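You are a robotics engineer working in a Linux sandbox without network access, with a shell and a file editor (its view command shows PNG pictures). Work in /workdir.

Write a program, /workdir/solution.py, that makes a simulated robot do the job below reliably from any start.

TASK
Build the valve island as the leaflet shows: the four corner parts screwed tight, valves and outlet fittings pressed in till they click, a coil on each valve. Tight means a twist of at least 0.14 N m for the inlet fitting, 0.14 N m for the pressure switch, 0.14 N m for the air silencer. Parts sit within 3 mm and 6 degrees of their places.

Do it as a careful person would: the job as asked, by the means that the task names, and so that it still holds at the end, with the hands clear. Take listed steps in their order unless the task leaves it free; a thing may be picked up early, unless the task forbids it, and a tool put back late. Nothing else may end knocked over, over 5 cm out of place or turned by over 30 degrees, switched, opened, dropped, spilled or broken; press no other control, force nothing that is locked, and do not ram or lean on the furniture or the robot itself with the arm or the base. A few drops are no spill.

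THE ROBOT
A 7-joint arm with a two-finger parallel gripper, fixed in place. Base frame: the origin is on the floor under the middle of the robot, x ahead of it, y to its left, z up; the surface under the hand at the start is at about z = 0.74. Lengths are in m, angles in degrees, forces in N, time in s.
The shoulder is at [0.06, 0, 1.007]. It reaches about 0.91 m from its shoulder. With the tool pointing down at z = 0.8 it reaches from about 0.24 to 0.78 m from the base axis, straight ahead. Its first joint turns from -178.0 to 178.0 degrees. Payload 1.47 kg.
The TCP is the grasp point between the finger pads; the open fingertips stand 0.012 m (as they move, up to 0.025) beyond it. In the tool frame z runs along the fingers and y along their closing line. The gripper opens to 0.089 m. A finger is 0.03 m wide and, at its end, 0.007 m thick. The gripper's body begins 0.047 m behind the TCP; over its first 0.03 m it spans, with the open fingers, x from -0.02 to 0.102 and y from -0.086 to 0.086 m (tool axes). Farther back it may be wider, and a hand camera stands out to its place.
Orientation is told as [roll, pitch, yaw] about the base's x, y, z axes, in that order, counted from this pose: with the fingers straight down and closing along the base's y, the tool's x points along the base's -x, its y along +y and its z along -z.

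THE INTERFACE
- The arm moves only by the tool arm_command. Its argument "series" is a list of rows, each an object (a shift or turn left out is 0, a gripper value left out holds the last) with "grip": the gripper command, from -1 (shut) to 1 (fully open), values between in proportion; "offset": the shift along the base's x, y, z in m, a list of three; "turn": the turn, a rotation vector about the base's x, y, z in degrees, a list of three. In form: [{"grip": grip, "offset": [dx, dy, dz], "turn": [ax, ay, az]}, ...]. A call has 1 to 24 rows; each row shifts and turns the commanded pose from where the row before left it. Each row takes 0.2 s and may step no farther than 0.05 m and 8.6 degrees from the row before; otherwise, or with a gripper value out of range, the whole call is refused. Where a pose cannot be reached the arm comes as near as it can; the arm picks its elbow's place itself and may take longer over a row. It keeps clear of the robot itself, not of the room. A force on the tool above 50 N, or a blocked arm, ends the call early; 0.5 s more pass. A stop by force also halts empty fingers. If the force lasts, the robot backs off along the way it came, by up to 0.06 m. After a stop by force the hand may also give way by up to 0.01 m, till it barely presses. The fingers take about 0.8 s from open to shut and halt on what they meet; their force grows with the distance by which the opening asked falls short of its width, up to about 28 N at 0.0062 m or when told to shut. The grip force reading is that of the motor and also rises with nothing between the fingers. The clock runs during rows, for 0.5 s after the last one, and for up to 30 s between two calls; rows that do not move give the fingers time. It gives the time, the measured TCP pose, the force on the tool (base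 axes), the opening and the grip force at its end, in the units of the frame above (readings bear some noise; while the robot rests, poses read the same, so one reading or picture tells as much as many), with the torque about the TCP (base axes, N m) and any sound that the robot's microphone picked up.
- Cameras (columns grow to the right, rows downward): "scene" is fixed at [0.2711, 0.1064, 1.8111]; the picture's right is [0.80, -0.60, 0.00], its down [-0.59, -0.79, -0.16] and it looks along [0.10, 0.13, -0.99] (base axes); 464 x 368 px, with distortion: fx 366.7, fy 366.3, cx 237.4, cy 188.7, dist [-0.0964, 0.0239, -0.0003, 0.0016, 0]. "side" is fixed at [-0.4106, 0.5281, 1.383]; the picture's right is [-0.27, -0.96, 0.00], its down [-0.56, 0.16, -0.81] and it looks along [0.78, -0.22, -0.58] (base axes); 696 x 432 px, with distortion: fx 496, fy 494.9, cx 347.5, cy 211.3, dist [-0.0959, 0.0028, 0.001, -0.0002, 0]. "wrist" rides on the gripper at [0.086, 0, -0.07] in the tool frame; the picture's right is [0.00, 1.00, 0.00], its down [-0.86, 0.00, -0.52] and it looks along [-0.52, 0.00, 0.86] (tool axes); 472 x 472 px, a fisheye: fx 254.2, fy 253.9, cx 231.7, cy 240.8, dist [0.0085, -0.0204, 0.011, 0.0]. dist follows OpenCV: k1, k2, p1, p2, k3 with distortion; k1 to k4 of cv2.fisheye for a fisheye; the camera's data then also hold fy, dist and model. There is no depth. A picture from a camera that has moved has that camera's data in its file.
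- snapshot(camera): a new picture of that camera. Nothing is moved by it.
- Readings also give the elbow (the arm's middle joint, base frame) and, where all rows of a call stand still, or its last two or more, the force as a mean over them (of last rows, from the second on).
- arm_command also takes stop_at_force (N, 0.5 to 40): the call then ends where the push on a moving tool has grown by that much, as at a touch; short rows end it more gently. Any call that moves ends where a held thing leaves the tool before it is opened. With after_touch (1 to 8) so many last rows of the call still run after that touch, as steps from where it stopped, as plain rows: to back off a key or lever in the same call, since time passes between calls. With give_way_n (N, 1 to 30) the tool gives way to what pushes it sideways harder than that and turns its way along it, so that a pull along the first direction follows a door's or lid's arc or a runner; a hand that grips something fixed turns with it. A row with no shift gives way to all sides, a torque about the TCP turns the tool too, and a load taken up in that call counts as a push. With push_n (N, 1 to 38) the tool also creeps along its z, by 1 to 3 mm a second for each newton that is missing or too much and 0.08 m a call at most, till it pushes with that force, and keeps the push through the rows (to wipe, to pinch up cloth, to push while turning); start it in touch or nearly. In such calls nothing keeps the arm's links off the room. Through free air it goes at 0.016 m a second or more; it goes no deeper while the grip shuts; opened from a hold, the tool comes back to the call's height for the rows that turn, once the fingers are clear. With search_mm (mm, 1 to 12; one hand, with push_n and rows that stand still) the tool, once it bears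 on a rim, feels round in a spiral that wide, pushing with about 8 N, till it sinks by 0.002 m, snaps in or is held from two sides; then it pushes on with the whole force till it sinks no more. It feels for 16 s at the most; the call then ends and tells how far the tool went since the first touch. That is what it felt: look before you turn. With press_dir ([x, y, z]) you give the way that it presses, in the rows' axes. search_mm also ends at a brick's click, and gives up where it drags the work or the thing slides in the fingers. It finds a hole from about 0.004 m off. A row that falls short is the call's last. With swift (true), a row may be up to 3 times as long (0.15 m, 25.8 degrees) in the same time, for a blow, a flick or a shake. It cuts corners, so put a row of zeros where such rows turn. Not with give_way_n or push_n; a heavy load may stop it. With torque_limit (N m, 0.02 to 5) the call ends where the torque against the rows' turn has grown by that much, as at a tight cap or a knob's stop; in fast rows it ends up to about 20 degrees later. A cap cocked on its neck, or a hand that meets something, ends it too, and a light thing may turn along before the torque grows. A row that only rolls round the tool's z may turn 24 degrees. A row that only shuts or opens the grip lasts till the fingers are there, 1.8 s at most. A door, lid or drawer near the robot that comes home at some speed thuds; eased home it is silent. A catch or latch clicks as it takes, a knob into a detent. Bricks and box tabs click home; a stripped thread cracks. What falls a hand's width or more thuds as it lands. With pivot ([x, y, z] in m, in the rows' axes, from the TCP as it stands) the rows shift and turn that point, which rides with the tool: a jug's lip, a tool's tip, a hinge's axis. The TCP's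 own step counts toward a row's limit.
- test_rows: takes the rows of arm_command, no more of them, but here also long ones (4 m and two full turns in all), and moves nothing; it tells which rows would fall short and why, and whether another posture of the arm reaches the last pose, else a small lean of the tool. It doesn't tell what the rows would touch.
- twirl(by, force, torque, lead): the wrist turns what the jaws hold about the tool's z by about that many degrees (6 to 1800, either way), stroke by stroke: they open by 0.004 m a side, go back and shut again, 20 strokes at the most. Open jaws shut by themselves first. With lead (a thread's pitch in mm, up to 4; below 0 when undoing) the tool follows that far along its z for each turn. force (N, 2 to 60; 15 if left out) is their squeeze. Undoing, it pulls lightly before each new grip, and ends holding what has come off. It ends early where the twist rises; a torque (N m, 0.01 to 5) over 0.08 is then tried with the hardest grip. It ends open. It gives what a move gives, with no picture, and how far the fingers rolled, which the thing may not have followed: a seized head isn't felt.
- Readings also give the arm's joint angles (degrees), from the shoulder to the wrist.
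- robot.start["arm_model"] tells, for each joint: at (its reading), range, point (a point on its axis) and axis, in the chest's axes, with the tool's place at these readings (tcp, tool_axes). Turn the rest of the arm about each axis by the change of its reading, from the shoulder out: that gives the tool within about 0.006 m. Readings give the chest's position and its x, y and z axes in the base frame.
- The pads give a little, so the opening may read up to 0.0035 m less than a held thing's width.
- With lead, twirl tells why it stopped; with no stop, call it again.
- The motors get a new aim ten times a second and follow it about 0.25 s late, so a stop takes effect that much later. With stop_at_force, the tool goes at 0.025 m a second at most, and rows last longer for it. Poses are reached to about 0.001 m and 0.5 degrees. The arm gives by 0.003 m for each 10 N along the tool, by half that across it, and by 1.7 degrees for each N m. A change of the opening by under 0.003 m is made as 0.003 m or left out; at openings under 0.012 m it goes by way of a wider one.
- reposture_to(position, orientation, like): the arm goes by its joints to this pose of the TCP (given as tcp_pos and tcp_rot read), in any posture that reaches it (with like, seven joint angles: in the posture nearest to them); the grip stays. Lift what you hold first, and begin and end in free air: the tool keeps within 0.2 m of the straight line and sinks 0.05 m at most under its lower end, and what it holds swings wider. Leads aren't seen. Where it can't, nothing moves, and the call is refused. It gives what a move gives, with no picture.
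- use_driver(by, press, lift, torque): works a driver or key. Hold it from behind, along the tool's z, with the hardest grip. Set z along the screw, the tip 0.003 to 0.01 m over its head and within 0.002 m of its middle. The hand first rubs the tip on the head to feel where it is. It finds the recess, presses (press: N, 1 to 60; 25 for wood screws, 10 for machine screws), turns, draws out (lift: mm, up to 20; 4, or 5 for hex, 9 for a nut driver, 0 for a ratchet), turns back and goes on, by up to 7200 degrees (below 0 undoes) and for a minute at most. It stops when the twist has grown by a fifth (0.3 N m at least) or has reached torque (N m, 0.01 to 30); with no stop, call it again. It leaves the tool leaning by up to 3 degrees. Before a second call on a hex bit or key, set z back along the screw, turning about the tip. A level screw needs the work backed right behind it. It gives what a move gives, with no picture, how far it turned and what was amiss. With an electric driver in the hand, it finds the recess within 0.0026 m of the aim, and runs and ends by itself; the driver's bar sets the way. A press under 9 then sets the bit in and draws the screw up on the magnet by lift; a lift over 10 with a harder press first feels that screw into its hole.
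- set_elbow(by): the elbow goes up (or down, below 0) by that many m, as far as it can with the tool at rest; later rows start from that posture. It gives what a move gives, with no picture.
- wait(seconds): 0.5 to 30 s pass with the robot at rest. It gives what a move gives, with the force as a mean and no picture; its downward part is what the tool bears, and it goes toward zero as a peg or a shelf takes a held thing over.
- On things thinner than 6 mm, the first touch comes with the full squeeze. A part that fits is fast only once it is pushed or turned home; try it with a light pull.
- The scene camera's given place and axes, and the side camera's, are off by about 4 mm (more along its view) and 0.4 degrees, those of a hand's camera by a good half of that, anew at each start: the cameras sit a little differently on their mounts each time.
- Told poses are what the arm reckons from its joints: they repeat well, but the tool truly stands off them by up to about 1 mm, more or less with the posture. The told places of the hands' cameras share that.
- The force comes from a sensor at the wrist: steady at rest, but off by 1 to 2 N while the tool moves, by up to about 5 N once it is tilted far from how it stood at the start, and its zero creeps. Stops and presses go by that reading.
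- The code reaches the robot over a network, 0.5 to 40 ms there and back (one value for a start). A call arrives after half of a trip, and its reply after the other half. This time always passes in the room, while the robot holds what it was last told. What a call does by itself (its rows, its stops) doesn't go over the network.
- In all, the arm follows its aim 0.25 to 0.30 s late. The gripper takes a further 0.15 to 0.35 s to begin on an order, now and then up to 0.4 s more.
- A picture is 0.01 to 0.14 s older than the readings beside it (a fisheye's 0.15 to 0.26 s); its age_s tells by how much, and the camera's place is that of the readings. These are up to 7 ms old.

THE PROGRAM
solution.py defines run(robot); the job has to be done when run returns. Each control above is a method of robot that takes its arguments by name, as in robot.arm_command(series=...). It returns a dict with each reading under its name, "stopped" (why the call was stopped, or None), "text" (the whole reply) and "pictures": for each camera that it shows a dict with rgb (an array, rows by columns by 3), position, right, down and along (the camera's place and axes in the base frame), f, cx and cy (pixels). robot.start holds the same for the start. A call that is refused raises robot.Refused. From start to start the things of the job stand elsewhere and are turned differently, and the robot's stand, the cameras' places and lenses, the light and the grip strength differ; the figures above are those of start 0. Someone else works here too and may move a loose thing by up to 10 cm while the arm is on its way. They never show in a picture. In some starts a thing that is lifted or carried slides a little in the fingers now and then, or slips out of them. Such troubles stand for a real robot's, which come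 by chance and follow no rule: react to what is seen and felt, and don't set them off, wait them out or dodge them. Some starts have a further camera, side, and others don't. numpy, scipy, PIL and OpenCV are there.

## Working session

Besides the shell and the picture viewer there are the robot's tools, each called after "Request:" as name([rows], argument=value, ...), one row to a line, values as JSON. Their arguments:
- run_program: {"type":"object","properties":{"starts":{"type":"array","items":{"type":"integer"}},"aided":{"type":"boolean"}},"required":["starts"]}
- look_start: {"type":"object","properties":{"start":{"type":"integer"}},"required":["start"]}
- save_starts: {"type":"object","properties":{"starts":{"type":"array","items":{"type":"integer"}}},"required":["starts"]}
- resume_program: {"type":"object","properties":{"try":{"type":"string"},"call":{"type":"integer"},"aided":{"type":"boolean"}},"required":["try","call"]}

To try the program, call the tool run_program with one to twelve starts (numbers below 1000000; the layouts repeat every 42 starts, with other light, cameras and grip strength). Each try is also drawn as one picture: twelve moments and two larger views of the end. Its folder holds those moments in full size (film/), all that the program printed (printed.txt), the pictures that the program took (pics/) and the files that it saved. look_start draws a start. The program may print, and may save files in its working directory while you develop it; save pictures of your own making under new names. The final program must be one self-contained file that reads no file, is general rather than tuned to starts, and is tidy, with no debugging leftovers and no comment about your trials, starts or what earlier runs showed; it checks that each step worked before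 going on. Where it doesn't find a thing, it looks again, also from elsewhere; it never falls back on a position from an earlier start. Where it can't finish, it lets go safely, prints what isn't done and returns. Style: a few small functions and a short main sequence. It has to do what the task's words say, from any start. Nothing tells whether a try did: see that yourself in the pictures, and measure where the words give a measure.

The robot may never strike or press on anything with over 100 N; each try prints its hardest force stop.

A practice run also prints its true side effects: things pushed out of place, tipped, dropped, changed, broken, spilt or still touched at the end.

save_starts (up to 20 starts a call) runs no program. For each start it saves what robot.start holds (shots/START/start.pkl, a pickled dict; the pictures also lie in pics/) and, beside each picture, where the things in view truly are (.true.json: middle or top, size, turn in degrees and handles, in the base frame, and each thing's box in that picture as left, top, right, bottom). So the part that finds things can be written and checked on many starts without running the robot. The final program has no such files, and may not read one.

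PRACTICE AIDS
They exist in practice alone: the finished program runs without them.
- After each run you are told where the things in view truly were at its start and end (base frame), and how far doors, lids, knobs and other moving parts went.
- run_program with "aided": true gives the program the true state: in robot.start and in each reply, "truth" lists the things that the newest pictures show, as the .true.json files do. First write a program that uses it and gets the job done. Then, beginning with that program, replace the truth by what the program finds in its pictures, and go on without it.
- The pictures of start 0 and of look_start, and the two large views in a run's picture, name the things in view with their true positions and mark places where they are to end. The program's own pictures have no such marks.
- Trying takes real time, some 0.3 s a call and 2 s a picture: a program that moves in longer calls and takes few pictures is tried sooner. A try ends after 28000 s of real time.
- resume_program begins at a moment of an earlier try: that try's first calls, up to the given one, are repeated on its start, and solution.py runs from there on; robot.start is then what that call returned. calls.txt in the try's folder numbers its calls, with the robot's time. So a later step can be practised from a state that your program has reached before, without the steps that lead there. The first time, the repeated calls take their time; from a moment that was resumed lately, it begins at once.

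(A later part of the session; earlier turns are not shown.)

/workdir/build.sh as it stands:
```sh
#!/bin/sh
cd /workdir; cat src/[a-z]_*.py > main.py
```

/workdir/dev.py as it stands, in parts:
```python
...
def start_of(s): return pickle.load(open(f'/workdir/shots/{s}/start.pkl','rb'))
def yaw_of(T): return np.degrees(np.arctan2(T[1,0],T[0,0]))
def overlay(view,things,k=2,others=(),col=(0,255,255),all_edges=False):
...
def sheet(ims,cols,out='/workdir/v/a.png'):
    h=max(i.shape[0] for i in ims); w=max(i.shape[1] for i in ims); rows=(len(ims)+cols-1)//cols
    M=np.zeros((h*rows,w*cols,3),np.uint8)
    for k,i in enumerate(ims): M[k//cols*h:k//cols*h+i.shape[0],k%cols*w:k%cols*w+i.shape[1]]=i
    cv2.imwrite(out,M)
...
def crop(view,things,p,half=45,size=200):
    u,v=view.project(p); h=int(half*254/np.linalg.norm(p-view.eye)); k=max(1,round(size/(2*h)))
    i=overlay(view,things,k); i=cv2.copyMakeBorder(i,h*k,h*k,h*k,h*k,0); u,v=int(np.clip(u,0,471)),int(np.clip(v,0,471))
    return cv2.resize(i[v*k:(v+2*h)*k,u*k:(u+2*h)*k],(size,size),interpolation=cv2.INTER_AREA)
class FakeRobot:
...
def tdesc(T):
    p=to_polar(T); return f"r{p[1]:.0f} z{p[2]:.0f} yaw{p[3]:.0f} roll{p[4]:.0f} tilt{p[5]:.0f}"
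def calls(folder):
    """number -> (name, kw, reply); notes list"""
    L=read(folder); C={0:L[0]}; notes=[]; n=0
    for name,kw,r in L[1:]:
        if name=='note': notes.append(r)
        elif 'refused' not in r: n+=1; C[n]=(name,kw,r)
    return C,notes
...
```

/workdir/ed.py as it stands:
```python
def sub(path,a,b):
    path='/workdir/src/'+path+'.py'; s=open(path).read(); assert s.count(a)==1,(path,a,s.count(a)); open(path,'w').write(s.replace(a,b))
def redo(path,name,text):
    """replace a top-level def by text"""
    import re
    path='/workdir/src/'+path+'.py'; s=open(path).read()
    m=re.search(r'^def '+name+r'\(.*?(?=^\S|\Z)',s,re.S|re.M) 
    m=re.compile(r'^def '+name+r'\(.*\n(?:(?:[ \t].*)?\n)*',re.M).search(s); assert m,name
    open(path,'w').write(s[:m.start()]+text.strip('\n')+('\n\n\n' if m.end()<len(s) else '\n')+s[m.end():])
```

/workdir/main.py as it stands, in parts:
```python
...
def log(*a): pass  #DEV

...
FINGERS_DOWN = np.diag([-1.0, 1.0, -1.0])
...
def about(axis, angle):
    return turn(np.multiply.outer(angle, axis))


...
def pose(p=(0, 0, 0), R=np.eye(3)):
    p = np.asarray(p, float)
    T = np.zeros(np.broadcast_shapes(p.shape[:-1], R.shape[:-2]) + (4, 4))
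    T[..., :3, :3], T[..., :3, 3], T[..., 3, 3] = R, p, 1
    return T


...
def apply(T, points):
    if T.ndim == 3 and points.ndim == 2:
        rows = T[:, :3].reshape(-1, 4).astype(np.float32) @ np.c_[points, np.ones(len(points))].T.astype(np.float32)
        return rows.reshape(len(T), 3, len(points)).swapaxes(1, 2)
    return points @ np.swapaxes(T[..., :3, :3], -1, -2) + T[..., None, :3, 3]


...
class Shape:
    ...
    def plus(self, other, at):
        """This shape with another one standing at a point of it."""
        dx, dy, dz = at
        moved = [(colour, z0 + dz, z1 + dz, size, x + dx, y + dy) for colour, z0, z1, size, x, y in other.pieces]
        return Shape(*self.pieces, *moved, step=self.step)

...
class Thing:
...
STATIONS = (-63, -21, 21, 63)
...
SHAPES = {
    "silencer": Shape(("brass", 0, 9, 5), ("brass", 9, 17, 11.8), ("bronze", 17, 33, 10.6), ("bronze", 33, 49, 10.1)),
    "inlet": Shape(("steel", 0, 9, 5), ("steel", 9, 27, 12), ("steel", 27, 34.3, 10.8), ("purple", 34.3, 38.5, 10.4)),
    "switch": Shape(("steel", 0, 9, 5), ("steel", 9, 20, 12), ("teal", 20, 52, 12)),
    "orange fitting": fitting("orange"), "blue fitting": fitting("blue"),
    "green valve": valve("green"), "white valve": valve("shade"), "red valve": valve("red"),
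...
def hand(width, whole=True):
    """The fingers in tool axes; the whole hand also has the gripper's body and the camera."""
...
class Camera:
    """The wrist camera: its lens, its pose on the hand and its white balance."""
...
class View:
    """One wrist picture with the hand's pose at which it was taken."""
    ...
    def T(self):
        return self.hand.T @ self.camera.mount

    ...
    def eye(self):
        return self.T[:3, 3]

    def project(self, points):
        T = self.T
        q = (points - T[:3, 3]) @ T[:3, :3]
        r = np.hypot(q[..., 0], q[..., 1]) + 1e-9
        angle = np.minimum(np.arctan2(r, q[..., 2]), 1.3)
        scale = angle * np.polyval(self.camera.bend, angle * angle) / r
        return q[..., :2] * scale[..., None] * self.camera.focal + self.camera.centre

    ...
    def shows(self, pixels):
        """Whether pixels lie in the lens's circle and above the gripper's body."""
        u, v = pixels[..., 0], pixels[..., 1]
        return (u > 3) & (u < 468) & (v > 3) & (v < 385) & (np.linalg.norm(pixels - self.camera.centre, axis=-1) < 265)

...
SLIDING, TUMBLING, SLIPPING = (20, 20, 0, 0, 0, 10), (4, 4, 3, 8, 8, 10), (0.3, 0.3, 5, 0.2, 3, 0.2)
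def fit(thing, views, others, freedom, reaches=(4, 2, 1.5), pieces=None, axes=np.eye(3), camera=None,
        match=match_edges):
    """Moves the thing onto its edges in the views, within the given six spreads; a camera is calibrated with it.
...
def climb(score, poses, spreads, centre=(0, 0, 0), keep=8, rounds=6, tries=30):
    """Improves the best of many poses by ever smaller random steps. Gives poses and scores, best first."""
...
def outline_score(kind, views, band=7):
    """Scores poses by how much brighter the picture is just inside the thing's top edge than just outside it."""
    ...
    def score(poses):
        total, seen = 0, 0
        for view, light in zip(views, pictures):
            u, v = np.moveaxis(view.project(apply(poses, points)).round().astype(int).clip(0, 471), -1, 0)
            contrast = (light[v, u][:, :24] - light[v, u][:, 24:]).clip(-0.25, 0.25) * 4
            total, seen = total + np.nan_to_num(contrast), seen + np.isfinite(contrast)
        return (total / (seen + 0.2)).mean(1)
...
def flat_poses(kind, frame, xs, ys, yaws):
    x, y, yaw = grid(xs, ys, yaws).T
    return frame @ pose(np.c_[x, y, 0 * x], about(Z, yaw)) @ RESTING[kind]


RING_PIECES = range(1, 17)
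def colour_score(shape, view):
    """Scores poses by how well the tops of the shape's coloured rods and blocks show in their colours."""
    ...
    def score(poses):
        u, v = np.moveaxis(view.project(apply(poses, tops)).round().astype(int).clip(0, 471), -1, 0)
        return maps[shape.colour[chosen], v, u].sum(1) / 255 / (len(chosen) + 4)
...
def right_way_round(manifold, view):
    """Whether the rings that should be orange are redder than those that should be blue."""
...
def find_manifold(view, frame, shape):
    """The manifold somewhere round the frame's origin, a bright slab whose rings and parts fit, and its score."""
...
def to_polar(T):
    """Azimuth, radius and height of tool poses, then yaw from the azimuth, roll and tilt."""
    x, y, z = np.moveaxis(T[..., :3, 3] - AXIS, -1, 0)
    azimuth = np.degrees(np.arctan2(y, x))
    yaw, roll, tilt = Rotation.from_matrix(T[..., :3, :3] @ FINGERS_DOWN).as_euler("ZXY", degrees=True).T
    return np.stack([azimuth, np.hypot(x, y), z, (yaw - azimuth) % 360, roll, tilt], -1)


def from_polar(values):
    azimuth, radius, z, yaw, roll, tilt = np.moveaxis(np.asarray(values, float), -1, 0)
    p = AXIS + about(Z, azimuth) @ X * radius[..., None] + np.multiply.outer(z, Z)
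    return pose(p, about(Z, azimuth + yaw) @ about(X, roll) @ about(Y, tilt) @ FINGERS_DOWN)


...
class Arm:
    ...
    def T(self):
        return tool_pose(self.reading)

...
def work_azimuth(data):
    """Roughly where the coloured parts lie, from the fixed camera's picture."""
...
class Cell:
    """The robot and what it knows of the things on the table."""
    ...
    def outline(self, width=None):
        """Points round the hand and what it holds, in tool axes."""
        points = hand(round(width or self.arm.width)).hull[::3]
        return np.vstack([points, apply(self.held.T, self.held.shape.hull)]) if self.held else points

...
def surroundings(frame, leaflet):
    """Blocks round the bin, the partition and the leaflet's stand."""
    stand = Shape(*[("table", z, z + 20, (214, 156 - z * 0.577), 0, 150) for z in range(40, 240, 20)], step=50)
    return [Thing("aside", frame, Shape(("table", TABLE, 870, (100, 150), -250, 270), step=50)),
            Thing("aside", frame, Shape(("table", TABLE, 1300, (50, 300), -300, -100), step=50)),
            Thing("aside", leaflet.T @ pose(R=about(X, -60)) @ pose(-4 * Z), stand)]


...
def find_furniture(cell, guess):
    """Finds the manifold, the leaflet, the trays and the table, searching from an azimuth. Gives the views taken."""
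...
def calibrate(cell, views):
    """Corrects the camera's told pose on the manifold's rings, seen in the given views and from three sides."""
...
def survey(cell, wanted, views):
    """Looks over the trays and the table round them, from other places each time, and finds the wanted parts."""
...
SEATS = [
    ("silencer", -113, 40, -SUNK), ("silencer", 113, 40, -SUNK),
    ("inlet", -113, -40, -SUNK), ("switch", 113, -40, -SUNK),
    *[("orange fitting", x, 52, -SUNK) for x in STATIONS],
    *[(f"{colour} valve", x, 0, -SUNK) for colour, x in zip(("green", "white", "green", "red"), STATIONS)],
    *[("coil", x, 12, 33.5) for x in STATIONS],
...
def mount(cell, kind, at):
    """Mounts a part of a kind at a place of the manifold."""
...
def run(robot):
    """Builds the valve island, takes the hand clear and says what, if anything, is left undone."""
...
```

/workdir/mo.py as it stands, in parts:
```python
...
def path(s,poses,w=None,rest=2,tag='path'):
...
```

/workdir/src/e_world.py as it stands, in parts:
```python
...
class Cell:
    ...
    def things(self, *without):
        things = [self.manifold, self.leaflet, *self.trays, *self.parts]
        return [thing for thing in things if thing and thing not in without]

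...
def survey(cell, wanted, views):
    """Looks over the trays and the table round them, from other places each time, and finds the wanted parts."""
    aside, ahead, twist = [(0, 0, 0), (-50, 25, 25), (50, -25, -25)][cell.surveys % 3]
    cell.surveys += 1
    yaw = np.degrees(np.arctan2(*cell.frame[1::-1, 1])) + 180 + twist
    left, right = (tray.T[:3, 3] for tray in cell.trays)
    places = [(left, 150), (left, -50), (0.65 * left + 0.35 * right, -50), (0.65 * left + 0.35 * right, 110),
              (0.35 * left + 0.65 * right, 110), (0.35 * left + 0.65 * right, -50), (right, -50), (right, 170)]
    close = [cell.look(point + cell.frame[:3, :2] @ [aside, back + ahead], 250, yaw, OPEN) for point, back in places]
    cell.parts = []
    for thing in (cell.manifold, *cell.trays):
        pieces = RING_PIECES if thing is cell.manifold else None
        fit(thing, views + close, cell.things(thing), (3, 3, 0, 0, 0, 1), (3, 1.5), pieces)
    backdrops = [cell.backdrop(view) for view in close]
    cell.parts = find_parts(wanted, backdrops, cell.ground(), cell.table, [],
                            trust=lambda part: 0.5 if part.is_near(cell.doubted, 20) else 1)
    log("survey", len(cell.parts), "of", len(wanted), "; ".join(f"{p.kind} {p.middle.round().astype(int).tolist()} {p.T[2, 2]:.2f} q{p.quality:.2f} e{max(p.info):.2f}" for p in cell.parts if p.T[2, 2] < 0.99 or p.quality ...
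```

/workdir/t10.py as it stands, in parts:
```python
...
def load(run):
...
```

View /workdir/v/a.png

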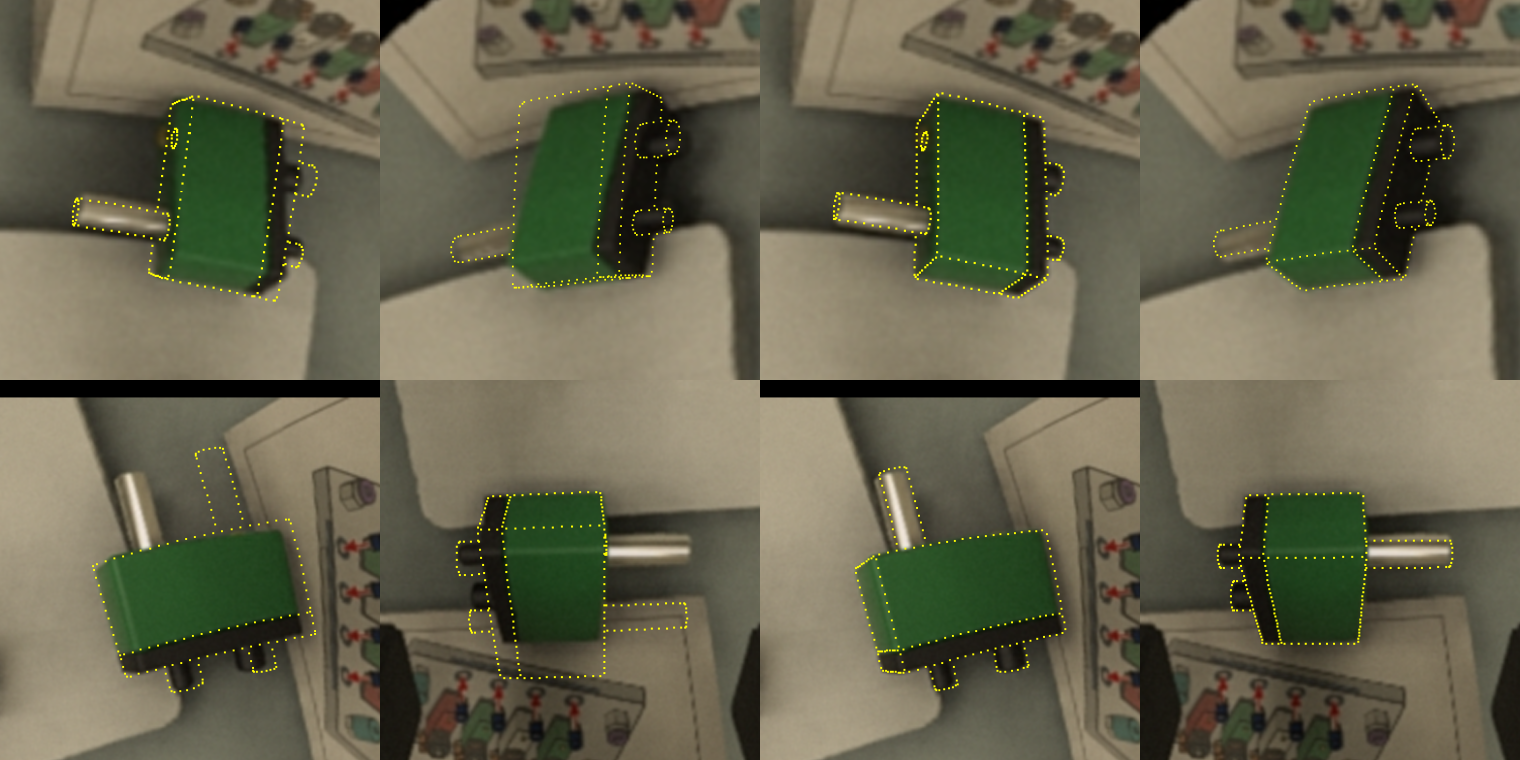

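```bash
cd /workdir && ls runs/035_start8411/pics | grep png | tr '\n' ' ' | cut -c1-700; echo; grep snapshot runs/035_start8411/calls.txt | cut -d' ' -f1 | tr '\n' ' ' | cut -c1-300; echo; cat runs/035_start8411/pics/034_wrist.json | tr -d ' \n'
```

```text
000_scene.png 000_side.png 000_wrist.png 002_scene.png 007_wrist.png 010_wrist.png 012_wrist.png 014_wrist.png 017_wrist.png 020_wrist.png 022_wrist.png 027_wrist.png 030_wrist.png 032_wrist.png 034_wrist.png 037_wrist.png 039_wrist.png 041_wrist.png 044_wrist.png 046_wrist.png 049_wrist.png 051_wrist.png 057_wrist.png 061_wrist.png 072_wrist.png 076_wrist.png 082_wrist.png 086_wrist.png 089_wrist.png 102_wrist.png 104_wrist.png 107_wrist.png 109_wrist.png 111_wrist.png 113_wrist.png 116_wrist.png 118_wrist.png 120_wrist.png 123_wrist.png 125_wrist.png 127_wrist.png 129_wrist.png 131_wrist.png 133_wrist.png 136_wrist.png 139_wrist.png 141_wrist.png 146_wrist.png 157_wrist.png 159_wrist.png 1

2 6 8 10 12 14 16 18 22 24 26 28 30 32 34 36 38 40 42 47 50 58 62 67 70 73 83 85 87 89 91 93 95 97 99 101 103 105 107 109 111 113 115 117 122 131 133 138 143 151 155 160 163 166 174 177 179 181 183 185 187 189 191 193 195 197 199 201 204 206 208 210 212 214 216 218 220 222 224 226 228 231 233 235 23

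{"position":[0.2736,0.4274,1.0023],"right":[0.7069,-0.7073,-0.0014],"down":[-0.6042,-0.6049,0.5187],"along":[-0.3677,-0.3659,-0.855],"f":254.2,"cx":231.7,"cy":240.8,"fy":253.9,"dist":[0.0085,-0.0204,0.011,0.0],"model":"fisheye","age_s":0.225}
```

```bash
cd /workdir && cat > fin.py <<'E'
"""pictures of a run of the final build"""
from dev import *
def pics(run):
    ns=[int(l.split()[0]) for l in open(f'runs/{run}/calls.txt') if 'snapshot' in l]
    fs=[f for f in sorted(glob.glob(f'runs/{run}/pics/*.png'),key=lambda f:int(os.path.basename(f).split('_')[0])) if '/000_' not in f]
    assert len(ns)==len(fs),(len(ns),len(fs)); return dict(zip(ns,fs))
def raw(run,ns,k=1):
    P=pics(run); out=[]
    for n in ns:
        i=cv2.resize(cv2.imread(P[n]),None,fx=k,fy=k,interpolation=cv2.INTER_AREA if k<1 else cv2.INTER_CUBIC); cv2.putText(i,str(n),(4,16),0,.55,(0,255,255),1); out.append(i)
    return out
E
python3 -c "
from fin import *
sheet(raw('035_start8411',[62,67,70,73,83])+[cv2.imread('runs/036_start8411/pics/098_wrist.png')],3)"
```

```text
(no output)
```

View /workdir/v/a.png

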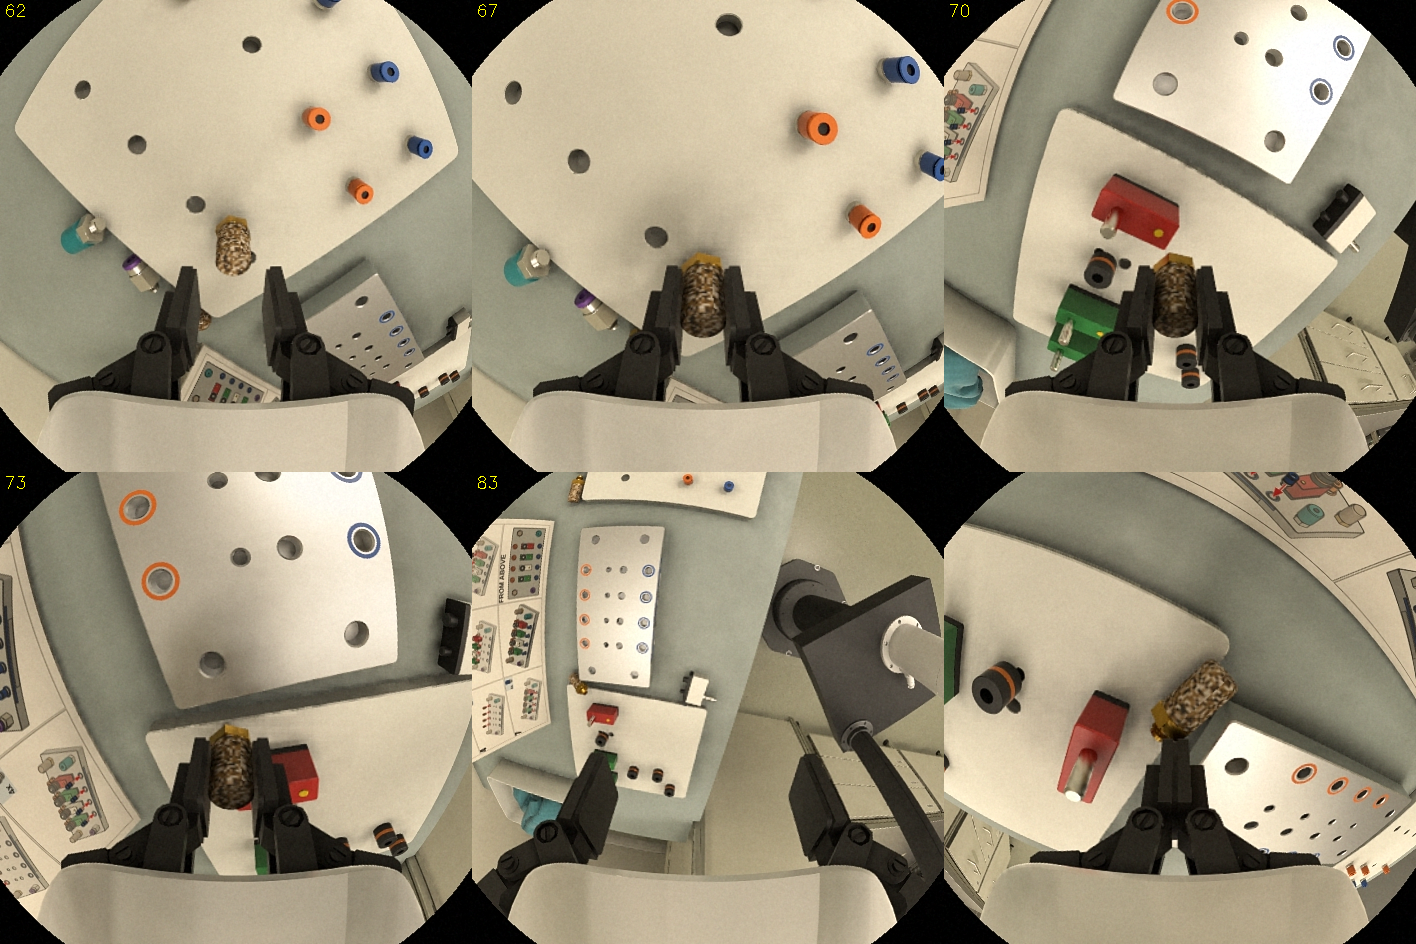

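```bash
cd /workdir && cat >> fin.py <<'E'
def fview(png,cam,told,width=0.0888):
    d=json.load(open(png[:-4]+'.json')); T=pose(np.array(d['position'])*1000,np.array([d['right'],d['down'],d['along']]).T)@np.linalg.inv(told)
    R=Rotation.from_matrix(T[:3,:3]@FINGERS_DOWN)
    return View(cam,{'tcp_pos':T[:3,3]/1000,'tcp_rot':R.as_euler('xyz',degrees=True),'width':width},cv2.imread(png)[...,::-1].copy())
def setup(run):
    s=int(run.split('start')[1]); st=start_of(s); cam=Camera(st); told=cam.mount.copy(); P=pics(run)
    c=Cell(FakeRobot(st)); c.camera=cam
    return c,(lambda n,width=0.0888: fview(P[n],cam,told,width)),sorted(P)
class Replay:
    """feeds recorded pictures to overview/look"""
    def __init__(s,c,view,ns):
        s.it=iter(ns); s.used=[]
        def nxt(*a,**k): n=next(s.it); s.used.append(n); return view(n)
        main.overview=lambda cell,az: nxt(); c.look=nxt
E
echo ok
```

```text
ok
```

Request:
save_starts(starts=[8406,8409,8411])

```text
shots/8406: start.pkl, pics/000_scene.true.json, pics/000_wrist.true.json, pics/000_side.true.json
shots/8409: start.pkl, pics/000_scene.true.json, pics/000_wrist.true.json, pics/000_side.true.json
shots/8411: start.pkl, pics/000_scene.true.json, pics/000_wrist.true.json, pics/000_side.true.json
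```

```bash
cd /workdir && cat > t39.py <<'E'
from fin import *
main.log=print
c,view,ns=setup('035_start8411'); print(ns[:20])
az=work_azimuth(start_of(8411)['pictures']['scene']); print('az',az)
ims=[]
for n in (6,8):
    v=view(n); a=to_polar(v.hand.T)[0]; print(n,tdesc(v.hand.T),a)
    frame = pose(from_polar([a, 460, 0, 0, 0, 0])[:3, 3], about(Z, a - 90))
    m,s=find_manifold(v,frame,SHAPES['manifold']); print(m.T[:3,3].round(),yaw_of(m.T),s)
    true=Thing('manifold',pose([397,442,767],about(Z,-41))); outline=outline_score('manifold',[v])
    for d in (-42,0,42):
        t=Thing('manifold',true.T@pose([d,0,0])); e0=fit(t,[v],[],SLIDING,(6,3),[0]); e=fit(t,[v],[],SLIDING,(3,2,1.5),RING_PIECES); print('   ',d,t.T[:2,3].round(),round(e0,2),round(e,2),outline(t.T[None]).round(2),right_way_round(t,v))
    ims.append(overlay(v,[m],2)[:772])
sheet(ims,2)
E
python3 t39.py
```

```text
[2, 6, 8, 10, 12, 14, 16, 18, 22, 24, 26, 28, 30, 32, 34, 36, 38, 40, 42, 47]
az 49.797712648755684
6 r412 z1089 yaw90 roll-0 tilt0 49.34216180477264
  options [(0.66, [366.0, 467.0]), (0.14, [261.0, 449.0]), (0.1, [416.0, 422.0])]
[366. 467. 767.] -41.21613713613906 0.6573402484642541
    -42 [366. 467.] 0.63 0.43 [0.55] True
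    0 [398. 439.] 0.71 0.54 [0.53] True
    42 [429. 412.] 0.51 0.44 [0.19] True
8 r412 z1090 yaw90 roll0 tilt0 16.853383115243627
  options [(0.03, [541.0, 221.0]), (0.01, [620.0, 238.0]), (0.01, [579.0, 183.0])]
[541. 221. 767.] 46.18823869349277 0.030226818079794156
    -42 [367. 466.] 0.35 0.31 [0.39] True
    0 [399. 439.] 0.47 0.34 [0.32] True
    42 [420. 409.] 0.33 0.19 [-0.07] True
```

View /workdir/v/a.png

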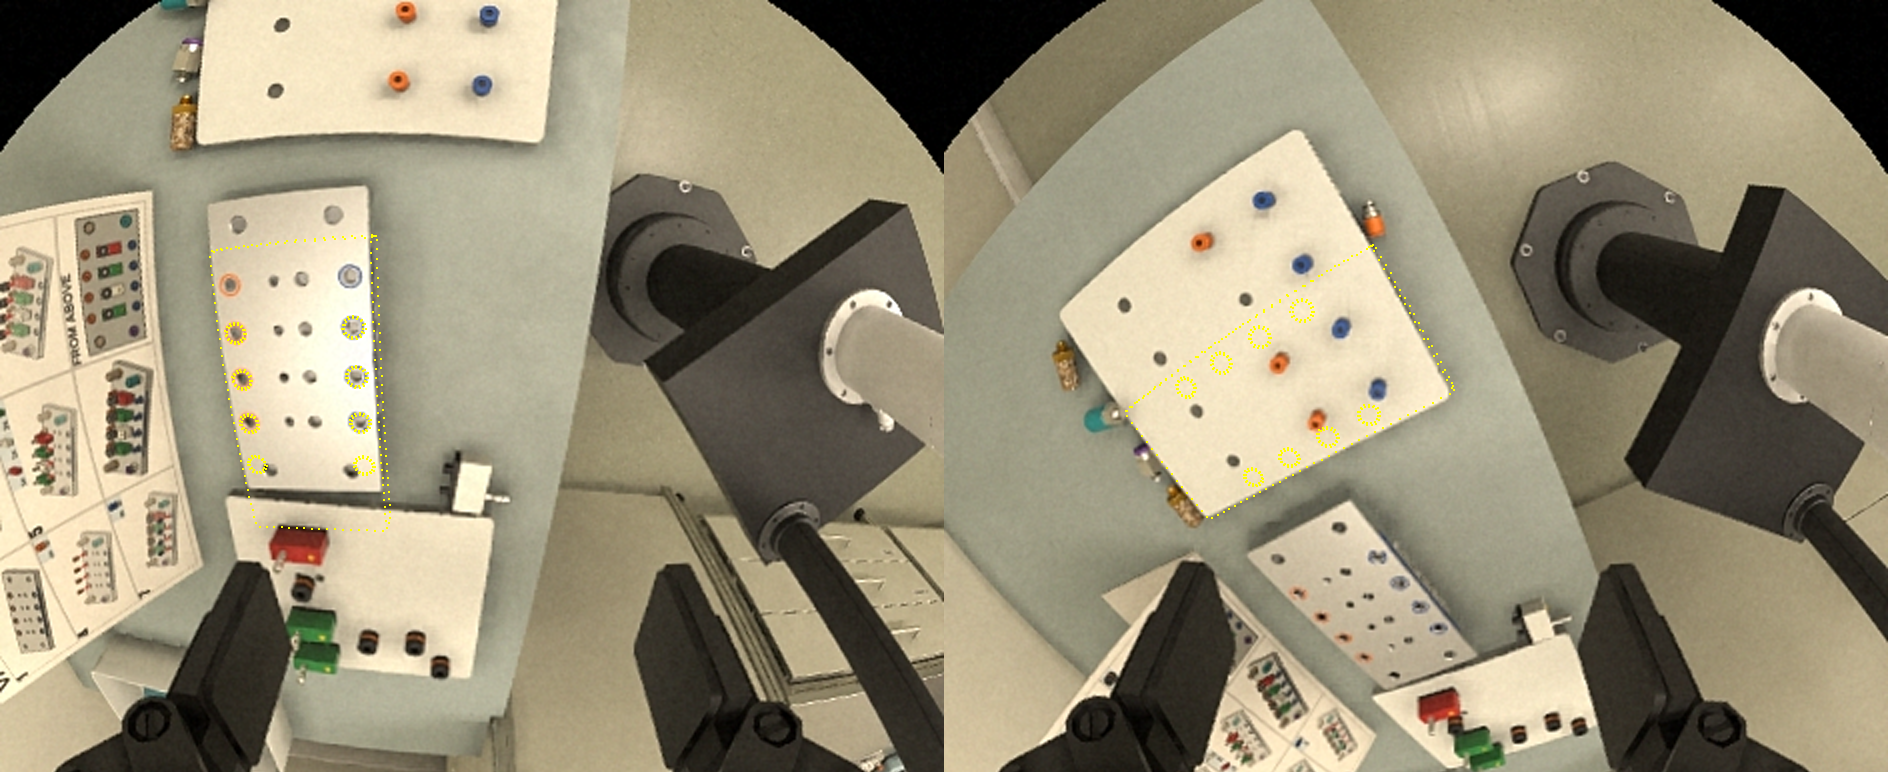

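```bash
cd /workdir && python3 - <<'E'
from ed import *
redo('b_view','find_manifold','''
def by_stations(manifold):
    """The manifold's pose and those slid by whole stations, in which most of its rings would fit as well."""
    return [manifold.T @ pose(X * k * (STATIONS[1] - STATIONS[0])) for k in (0, -1, 1, -2, 2)]


def find_manifold(view, frame, shape):
    """The manifold somewhere round the frame's origin, a bright slab whose rings and parts fit, and its score."""
    outline, colours = outline_score("manifold", [view]), colour_score(shape, view)

    def looks(poses):
        return outline(poses) + 2 * colours(poses)

    def best_of(poses):
        found = []
        for thing in (Thing("manifold", T, shape) for T in poses):
            fit(thing, [view], [], SLIDING, (6, 3), [0, *range(RING_PIECES.stop, len(shape.half))])
            edges = fit(thing, [view], [], SLIDING, (3, 2, 1.5), range(1, len(shape.half)))
            found.append((thing, edges * right_way_round(thing, view) * (1 + looks(thing.T[None])[0])))
        log("  options", [(float(round(q, 2)), t.T[:2, 3].round().tolist()) for t, q in sorted(found, key=lambda pair: -pair[1])[:3]])  #DEV
        return max(found, key=lambda pair: pair[1])

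    span, distinct = np.arange(-192, 193, 12), []
    poses = flat_poses("manifold", frame, span, span, np.arange(0, 360, 6))
    for T in climb(looks, poses, (6, 6, 0, 0, 0, 3), keep=24)[0]:
        if all(np.abs(apply(T - other, 100 * np.eye(3))).max() > 12 for other in distinct):
            distinct.append(T)
    return best_of(by_stations(best_of(distinct)[0]))
''')
sub('e_world','''    cell.parts = []
    for thing in (cell.manifold, *cell.trays):
        pieces = RING_PIECES if thing is cell.manifold else None
        fit(thing, views + close, cell.things(thing), (3, 3, 0, 0, 0, 1), (3, 1.5), pieces)
''','''    cell.parts = []

    def settled(thing, pieces=None):
        return fit(thing, views + close, cell.things(thing, cell.manifold), (3, 3, 0, 0, 0, 1), (3, 1.5), pieces)
''') if 0 else None
E
grep -h calibrated runs/02[4569]*/log.txt | awk '{print $4}' | sort | head -5; grep -n "def survey" -A18 src/e_world.py | cut -c1-150
```

```text
0.8
0.86
0.87
0.88
0.88
148:def survey(cell, wanted, views):
149-    """Looks over the trays and the table round them, from other places each time, and finds the wanted parts."""
150-    aside, ahead, twist = [(0, 0, 0), (-50, 25, 25), (50, -25, -25)][cell.surveys % 3]
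151-    cell.surveys += 1
152-    yaw = np.degrees(np.arctan2(*cell.frame[1::-1, 1])) + 180 + twist
153-    left, right = (tray.T[:3, 3] for tray in cell.trays)
154-    places = [(left, 150), (left, -50), (0.65 * left + 0.35 * right, -50), (0.65 * left + 0.35 * right, 110),
155-              (0.35 * left + 0.65 * right, 110), (0.35 * left + 0.65 * right, -50), (right, -50), (right, 170)]
156-    close = [cell.look(point + cell.frame[:3, :2] @ [aside, back + ahead], 250, yaw, OPEN) for point, back in places]
157-    cell.parts = []
158-    for thing in (cell.manifold, *cell.trays):
159-        pieces = RING_PIECES if thing is cell.manifold else None
160-        fit(thing, views + close, cell.things(thing), (3, 3, 0, 0, 0, 1), (3, 1.5), pieces)
161-    backdrops = [cell.backdrop(view) for view in close]
162-    cell.parts = find_parts(wanted, backdrops, cell.ground(), cell.table, [],
163-                            trust=lambda part: 0.5 if part.is_near(cell.doubted, 20) else 1)
164-    log("survey", len(cell.parts), "of", len(wanted), "; ".join(f"{p.kind} {p.middle.round().astype(int).tolist()} {p.T[2, 2]:.2f} q{p.quality:.2f
```

```bash
cd /workdir && python3 - <<'E'
from ed import *
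sub('e_world','''    cell.parts = []
    for thing in (cell.manifold, *cell.trays):
        pieces = RING_PIECES if thing is cell.manifold else None
        fit(thing, views + close, cell.things(thing), (3, 3, 0, 0, 0, 1), (3, 1.5), pieces)
''','''    cell.parts, freedom = [], (3, 3, 0, 0, 0, 1)
    options = [Thing("manifold", T, cell.manifold.shape) for T in by_stations(cell.manifold)]
    scores = [fit(option, views + close, [cell.leaflet], freedom, (3, 1.5), RING_PIECES) for option in options]
    log("  stations", np.round(scores, 2))  #DEV
    cell.manifold = options[np.argmax(scores)]
    for tray in cell.trays:
        fit(tray, views + close, cell.things(tray), freedom, (3, 1.5))
''')
E
./build.sh; cat > t40.py <<'E'
"""replay look_round of a final run: run, first call of the later look_round, seats done"""
from fin import *
main.log=print
run=sys.argv[1]; c,view,ns=setup(run)
r=Replay(c,view,ns[1:]); c.arm.aim=view(ns[1]).hand.T
az=to_polar(view(ns[1]).hand.T)[0]
views=find_furniture(c,az); calibrate(c,views); print(r.used)
survey(c,[k for k,*_ in SEATS],views); print(c.manifold.T[:3,3])
del c.look; pickle.dump((c.camera,c.manifold,c.leaflet,c.trays,c.frame,c.table,c.parts),open(f'v/{run}.pkl','wb'))
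E
export OMP_NUM_THREADS=1 OPENBLAS_NUM_THREADS=1 MALLOC_MMAP_THRESHOLD_=1000000000 MALLOC_TRIM_THRESHOLD_=2000000000
(python3 t40.py 035_start8411 > v/o1.txt 2>&1 & python3 t40.py 035_start8406 > v/o2.txt 2>&1; wait; python3 t40.py 035_start8409 > v/o3.txt 2>&1); cut -c1-700 v/o1.txt v/o2.txt v/o3.txt
for s in 8406 8409 8411; do echo $s; grep snapshot runs/035_start$s/calls.txt | awk '{printf "%s@%d ", $1,$2}' | cut -c1-2300 > v/s$s.txt; done; cat v/s8406.txt
```

```text
  options [(0.66, [366.0, 467.0]), (0.14, [261.0, 449.0]), (0.1, [416.0, 422.0])]
  options [(0.82, [398.0, 439.0]), (0.66, [366.0, 467.0]), (0.52, [429.0, 412.0])]
calibrated 0.85
[6, 8, 10, 12, 14, 16, 18, 22]
  stations [0.64 0.51 0.51 0.36 0.37]
survey 20 of 20 white valve [201, 417, 751] 0.00 q0.59 e0.78; silencer [766, 250, 752] -0.00 q0.85 e0.57; switch [713, 291, 757] -0.20 q0.86 e0.79; inlet [663, 330, 752] -0.00 q0.67 e0.64; orange fitting [504, 58, 747] 0.00 q0.37 e0.80; silencer [620, 376, 752] -0.00 q0.81 e0.49
[398.07332144 441.73158717 767.        ]
  options [(1.0, [398.0, 273.0]), (1.0, [398.0, 273.0]), (0.14, [385.0, 266.0])]
  options [(1.0, [398.0, 273.0]), (0.41, [332.0, 325.0]), (0.4, [464.0, 222.0])]
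calibrated 0.89
[6, 8, 10, 12, 14, 16, 18, 20]
  stations [0.58 0.46 0.47 0.32 0.34]
survey 20 of 20 green valve [392, 478, 751] -0.00 q0.79 e0.61; silencer [787, 191, 752] 0.00 q0.88 e0.67; silencer [838, 162, 752] 0.00 q0.85 e0.71; inlet [749, 250, 752] 0.00 q0.64 e0.82; coil [157, 301, 751] 0.00 q0.59 e0.89; orange fitting [485, 7, 747] -0.00 q0.42 e0.82
[393.84252774 274.59818111 767.        ]
  options [(0.78, [458.0, 343.0]), (0.78, [458.0, 343.0]), (0.14, [386.0, 316.0])]
  options [(0.78, [458.0, 343.0]), (0.52, [429.0, 373.0]), (0.45, [488.0, 314.0])]
calibrated 0.89
[6, 8, 10, 12, 14, 16, 18, 20]
  stations [0.45 0.35 0.35 0.25 0.26]
survey 20 of 20 green valve [443, 530, 751] 0.00 q0.85 e0.66; white valve [288, 315, 751] 0.00 q0.63 e0.70; silencer [784, 311, 752] 0.00 q0.87 e0.64; silencer [825, 197, 752] 0.00 q0.81 e0.59; coil [351, 468, 751] 0.00 q0.68 e0.79; inlet [732, 281, 752] -0.00 q0.66 e0.74; blue fitting [521, 37, 747] -0.00 q0.51 e0.67; orange fitting [573, 238, 747] 0.00 q0.45 e0.65; orange fitting [580, -14, 750] 0.03 q0.32 e0.37
[457.92298354 343.97241289 767.        ]
8406
8409
8411
2@1 6@7 8@12 10@14 12@16 14@18 16@25 18@29 20@34 22@39 24@42 26@44 28@46 30@49 32@50 34@53 38@57 42@92 44@95 49@103 53@114 61@133 63@135 68@143 71@150 74@154 83@260 85@280 89@287 94@296 100@308 107@326 109@328 114@336 119@344 127@363 131@367 136@375 140@386 143@390 150@470 152@479 154@483 159@492 165@504 173@524 177@527 182@535 188@544 190@549 192@551 194@553 196@555 198@565 200@567 202@569 204@571 206@573 208@575 210@577 212@580 215@615 217@619 219@621 221@623 223@625 225@633 227@635 229@637 231@639 233@641 235@643 237@646 241@650 244@685 246@689 248@691 250@693 252@695 254@705 256@707 258@709 260@711 262@713 264@715 266@718 268@720 271@754 275@761 277@763 279@766 281@767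 283@777 285@779 287@782 289@784 291@786 293@787 295@790 297@792 300@827 304@835 306@836 308@838 310@840 312@849 314@851 316@853 318@855 320@857 322@859 324@861 328@866 331@900 333@905 335@907 337@909 339@911 341@920 343@922 345@924 347@926 349@928 351@930 353@933 357@937 360@972 362@975 364@977 366@979 368@981 370@988 372@990 374@993 376@994 378@996 380@998 382@1000 384@1002 
```

View /workdir/runs/035_start8406/film.png

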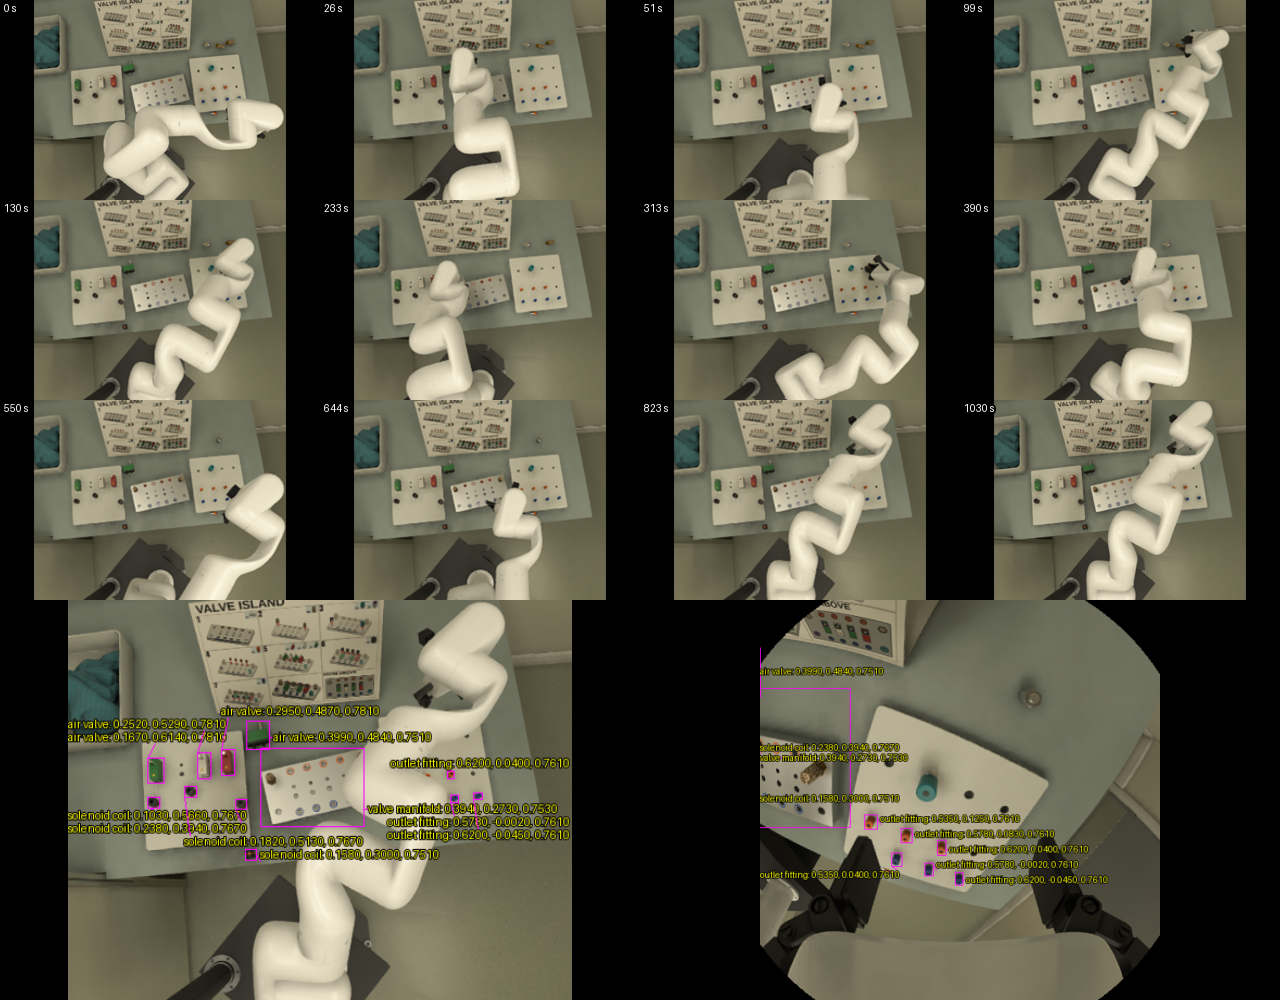

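```bash
cd /workdir && cat v/s8409.txt | cut -c600-2300; echo; cat v/s8411.txt | cut -c1-1200; cat >> fin.py <<'E'
def loaded(run,done=0):
    c,view,ns=setup(run); cam,c.manifold,c.leaflet,c.trays,c.frame,c.table,c.first=pickle.load(open(f'v/{run}.pkl','rb'))
    c.camera.mount,c.camera.white=cam.mount,cam.white; c.keep_out=surroundings(c.frame,c.leaflet); c.calibrated=True
    for kind,*p in SEATS[:done]: c.manifold.shape=c.manifold.shape.plus(SHAPES[kind],p)
    return c,view,ns
def around(view,ns,P,half=45,size=240,things=(),most=6):
    V=[(n,view(n)) for n in ns]; V=[(n,v) for n,v in V if v.shows(v.project(P))]
    V=sorted(V,key=lambda x:np.linalg.norm(x[1].eye-P))[:most]; out=[]
    for n,v in V:
        i=crop(v,things,P,half,size); cv2.putText(i,str(n),(4,16),0,.55,(0,255,255),1); out.append(i)
    return out
E
python3 - <<'E'
from fin import *
c,view,ns=loaded('035_start8406',2)
P=np.array([790,170,755.])
sheet(around(view,[n for n in ns if 150<n<=190],P,60,300,most=10)+around(view,[n for n in ns if 190<n<=280],P,60,300,most=5),5)
E
```

```text
008 319@1009 324@1018 333@1039 335@1041 338@1057 342@1061 347@1070 350@1076 357@1090 359@1092 364@1100 369@1110 372@1114 380@1130 383@1146 387@1151 392@1159 395@1165 402@1180 404@1181 409@1189 414@1199 417@1203 425@1219 427@1226 429@1227 434@1236 437@1242 440@1246 448@1263 450@1275 452@1277 457@1288 463@1299 470@1314 472@1316 477@1328 480@1334 483@1338 491@1355 493@1376 495@1379 500@1388 510@1412 512@1414 517@1423 521@1434 528@1448 530@1450 535@1458 541@1469 543@1474 545@1475 547@1477 549@1479 551@1488 553@1490 555@1492 557@1494 559@1496 561@1498 563@1500 565@1502 568@1529 570@1534 572@1536 574@1538 576@1540 578@1547 580@1549 582@1551 584@1553 586@1555 588@1557 590@1559 592@1561 595@1584 599@1590 601@1592 603@1594 605@1596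 607@1603 609@1606 611@1608 613@1610 615@1611 617@1613 619@1616 621@1618 624@1638 628@1645 630@1647 632@1649 634@1651 636@1658 638@1660 640@1663 642@1665 644@1666 646@1668 648@1670 650@1673 653@1695 655@1699 657@1701 659@1703 661@1705 663@1711 665@1713 667@1715 669@1717 671@1719 673@1721 675@1723 679@1728 682@1751 684@1756 686@1757 688@1760 690@1761 692@1768 694@1770 696@1772 698@1774 700@1776 702@1778 704@1780 706@1782 708@1810 710@1812 715@1820 725@1846 727@1848 729@1855 731@1857 736@1865 739@1871 746@1886 748@1887 753@1895 756@1901 759@1905 767@1921 769@1925 771@1927 776@1935 779@1940 782@1945 790@1961 792@1966 794@1967 799@1975 802@1982 805@1987 812@2001 814@2007 816@2008 821@2016 824@2024 827@2028 834@2042 837@2050 839@2051 844@2059 847@2065 850@2070 857@2084 859@2096 861@2100 867@2108 870@2114 877@2129 879@2131 884@2138 890@2149 898@2166 900@2167 905@2175 908@2180 911@2185 918@2199 920@2205 922@2206 927@2214 930@2219 933@2224 941@2240 943@2244 945@2

2@1 6@10 8@16 10@18 12@20 14@22 16@31 18@35 22@42 24@48 26@50 28@52 30@54 32@56 34@58 36@60 38@62 40@94 42@96 47@105 50@111 58@130 62@134 67@142 70@148 73@152 83@197 85@201 87@206 89@210 91@214 93@216 95@218 97@220 99@229 101@231 103@233 105@235 107@237 109@239 111@241 113@243 115@275 117@277 122@287 131@315 133@317 138@325 143@333 151@351 155@355 160@363 163@369 166@372 174@467 177@490 179@495 181@497 183@499 185@501 187@510 189@512 191@515 193@517 195@519 197@521 199@523 201@525 204@559 206@564 208@566 210@568 212@570 214@579 216@581 218@584 220@586 222@588 224@590 226@592 228@594 231@628 233@633 235@635 237@637 239@639 241@648 243@650 245@652 247@654 249@656 251@658 253@661 255@663 258@698 260@703 262@705 264@707 266@709 268@718 270@720 272@722 274@724 276@726 278@728 280@730 282@732 285@767 287@771 289@773 291@775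 293@777 295@787 297@789 299@792 301@794 303@796 305@798 307@801 309@803 313@839 315@840 320@849 326@861 335@882 337@886 339@888 341@890 343@892 345@899 347@901 349@903 351@905 353@907 355@909 357@911 359@913 362@948 364@952 366@954 368@956 370@958 372@964 374@966 376@968 378@970 380@972 382@974 384@976 386@978 
```

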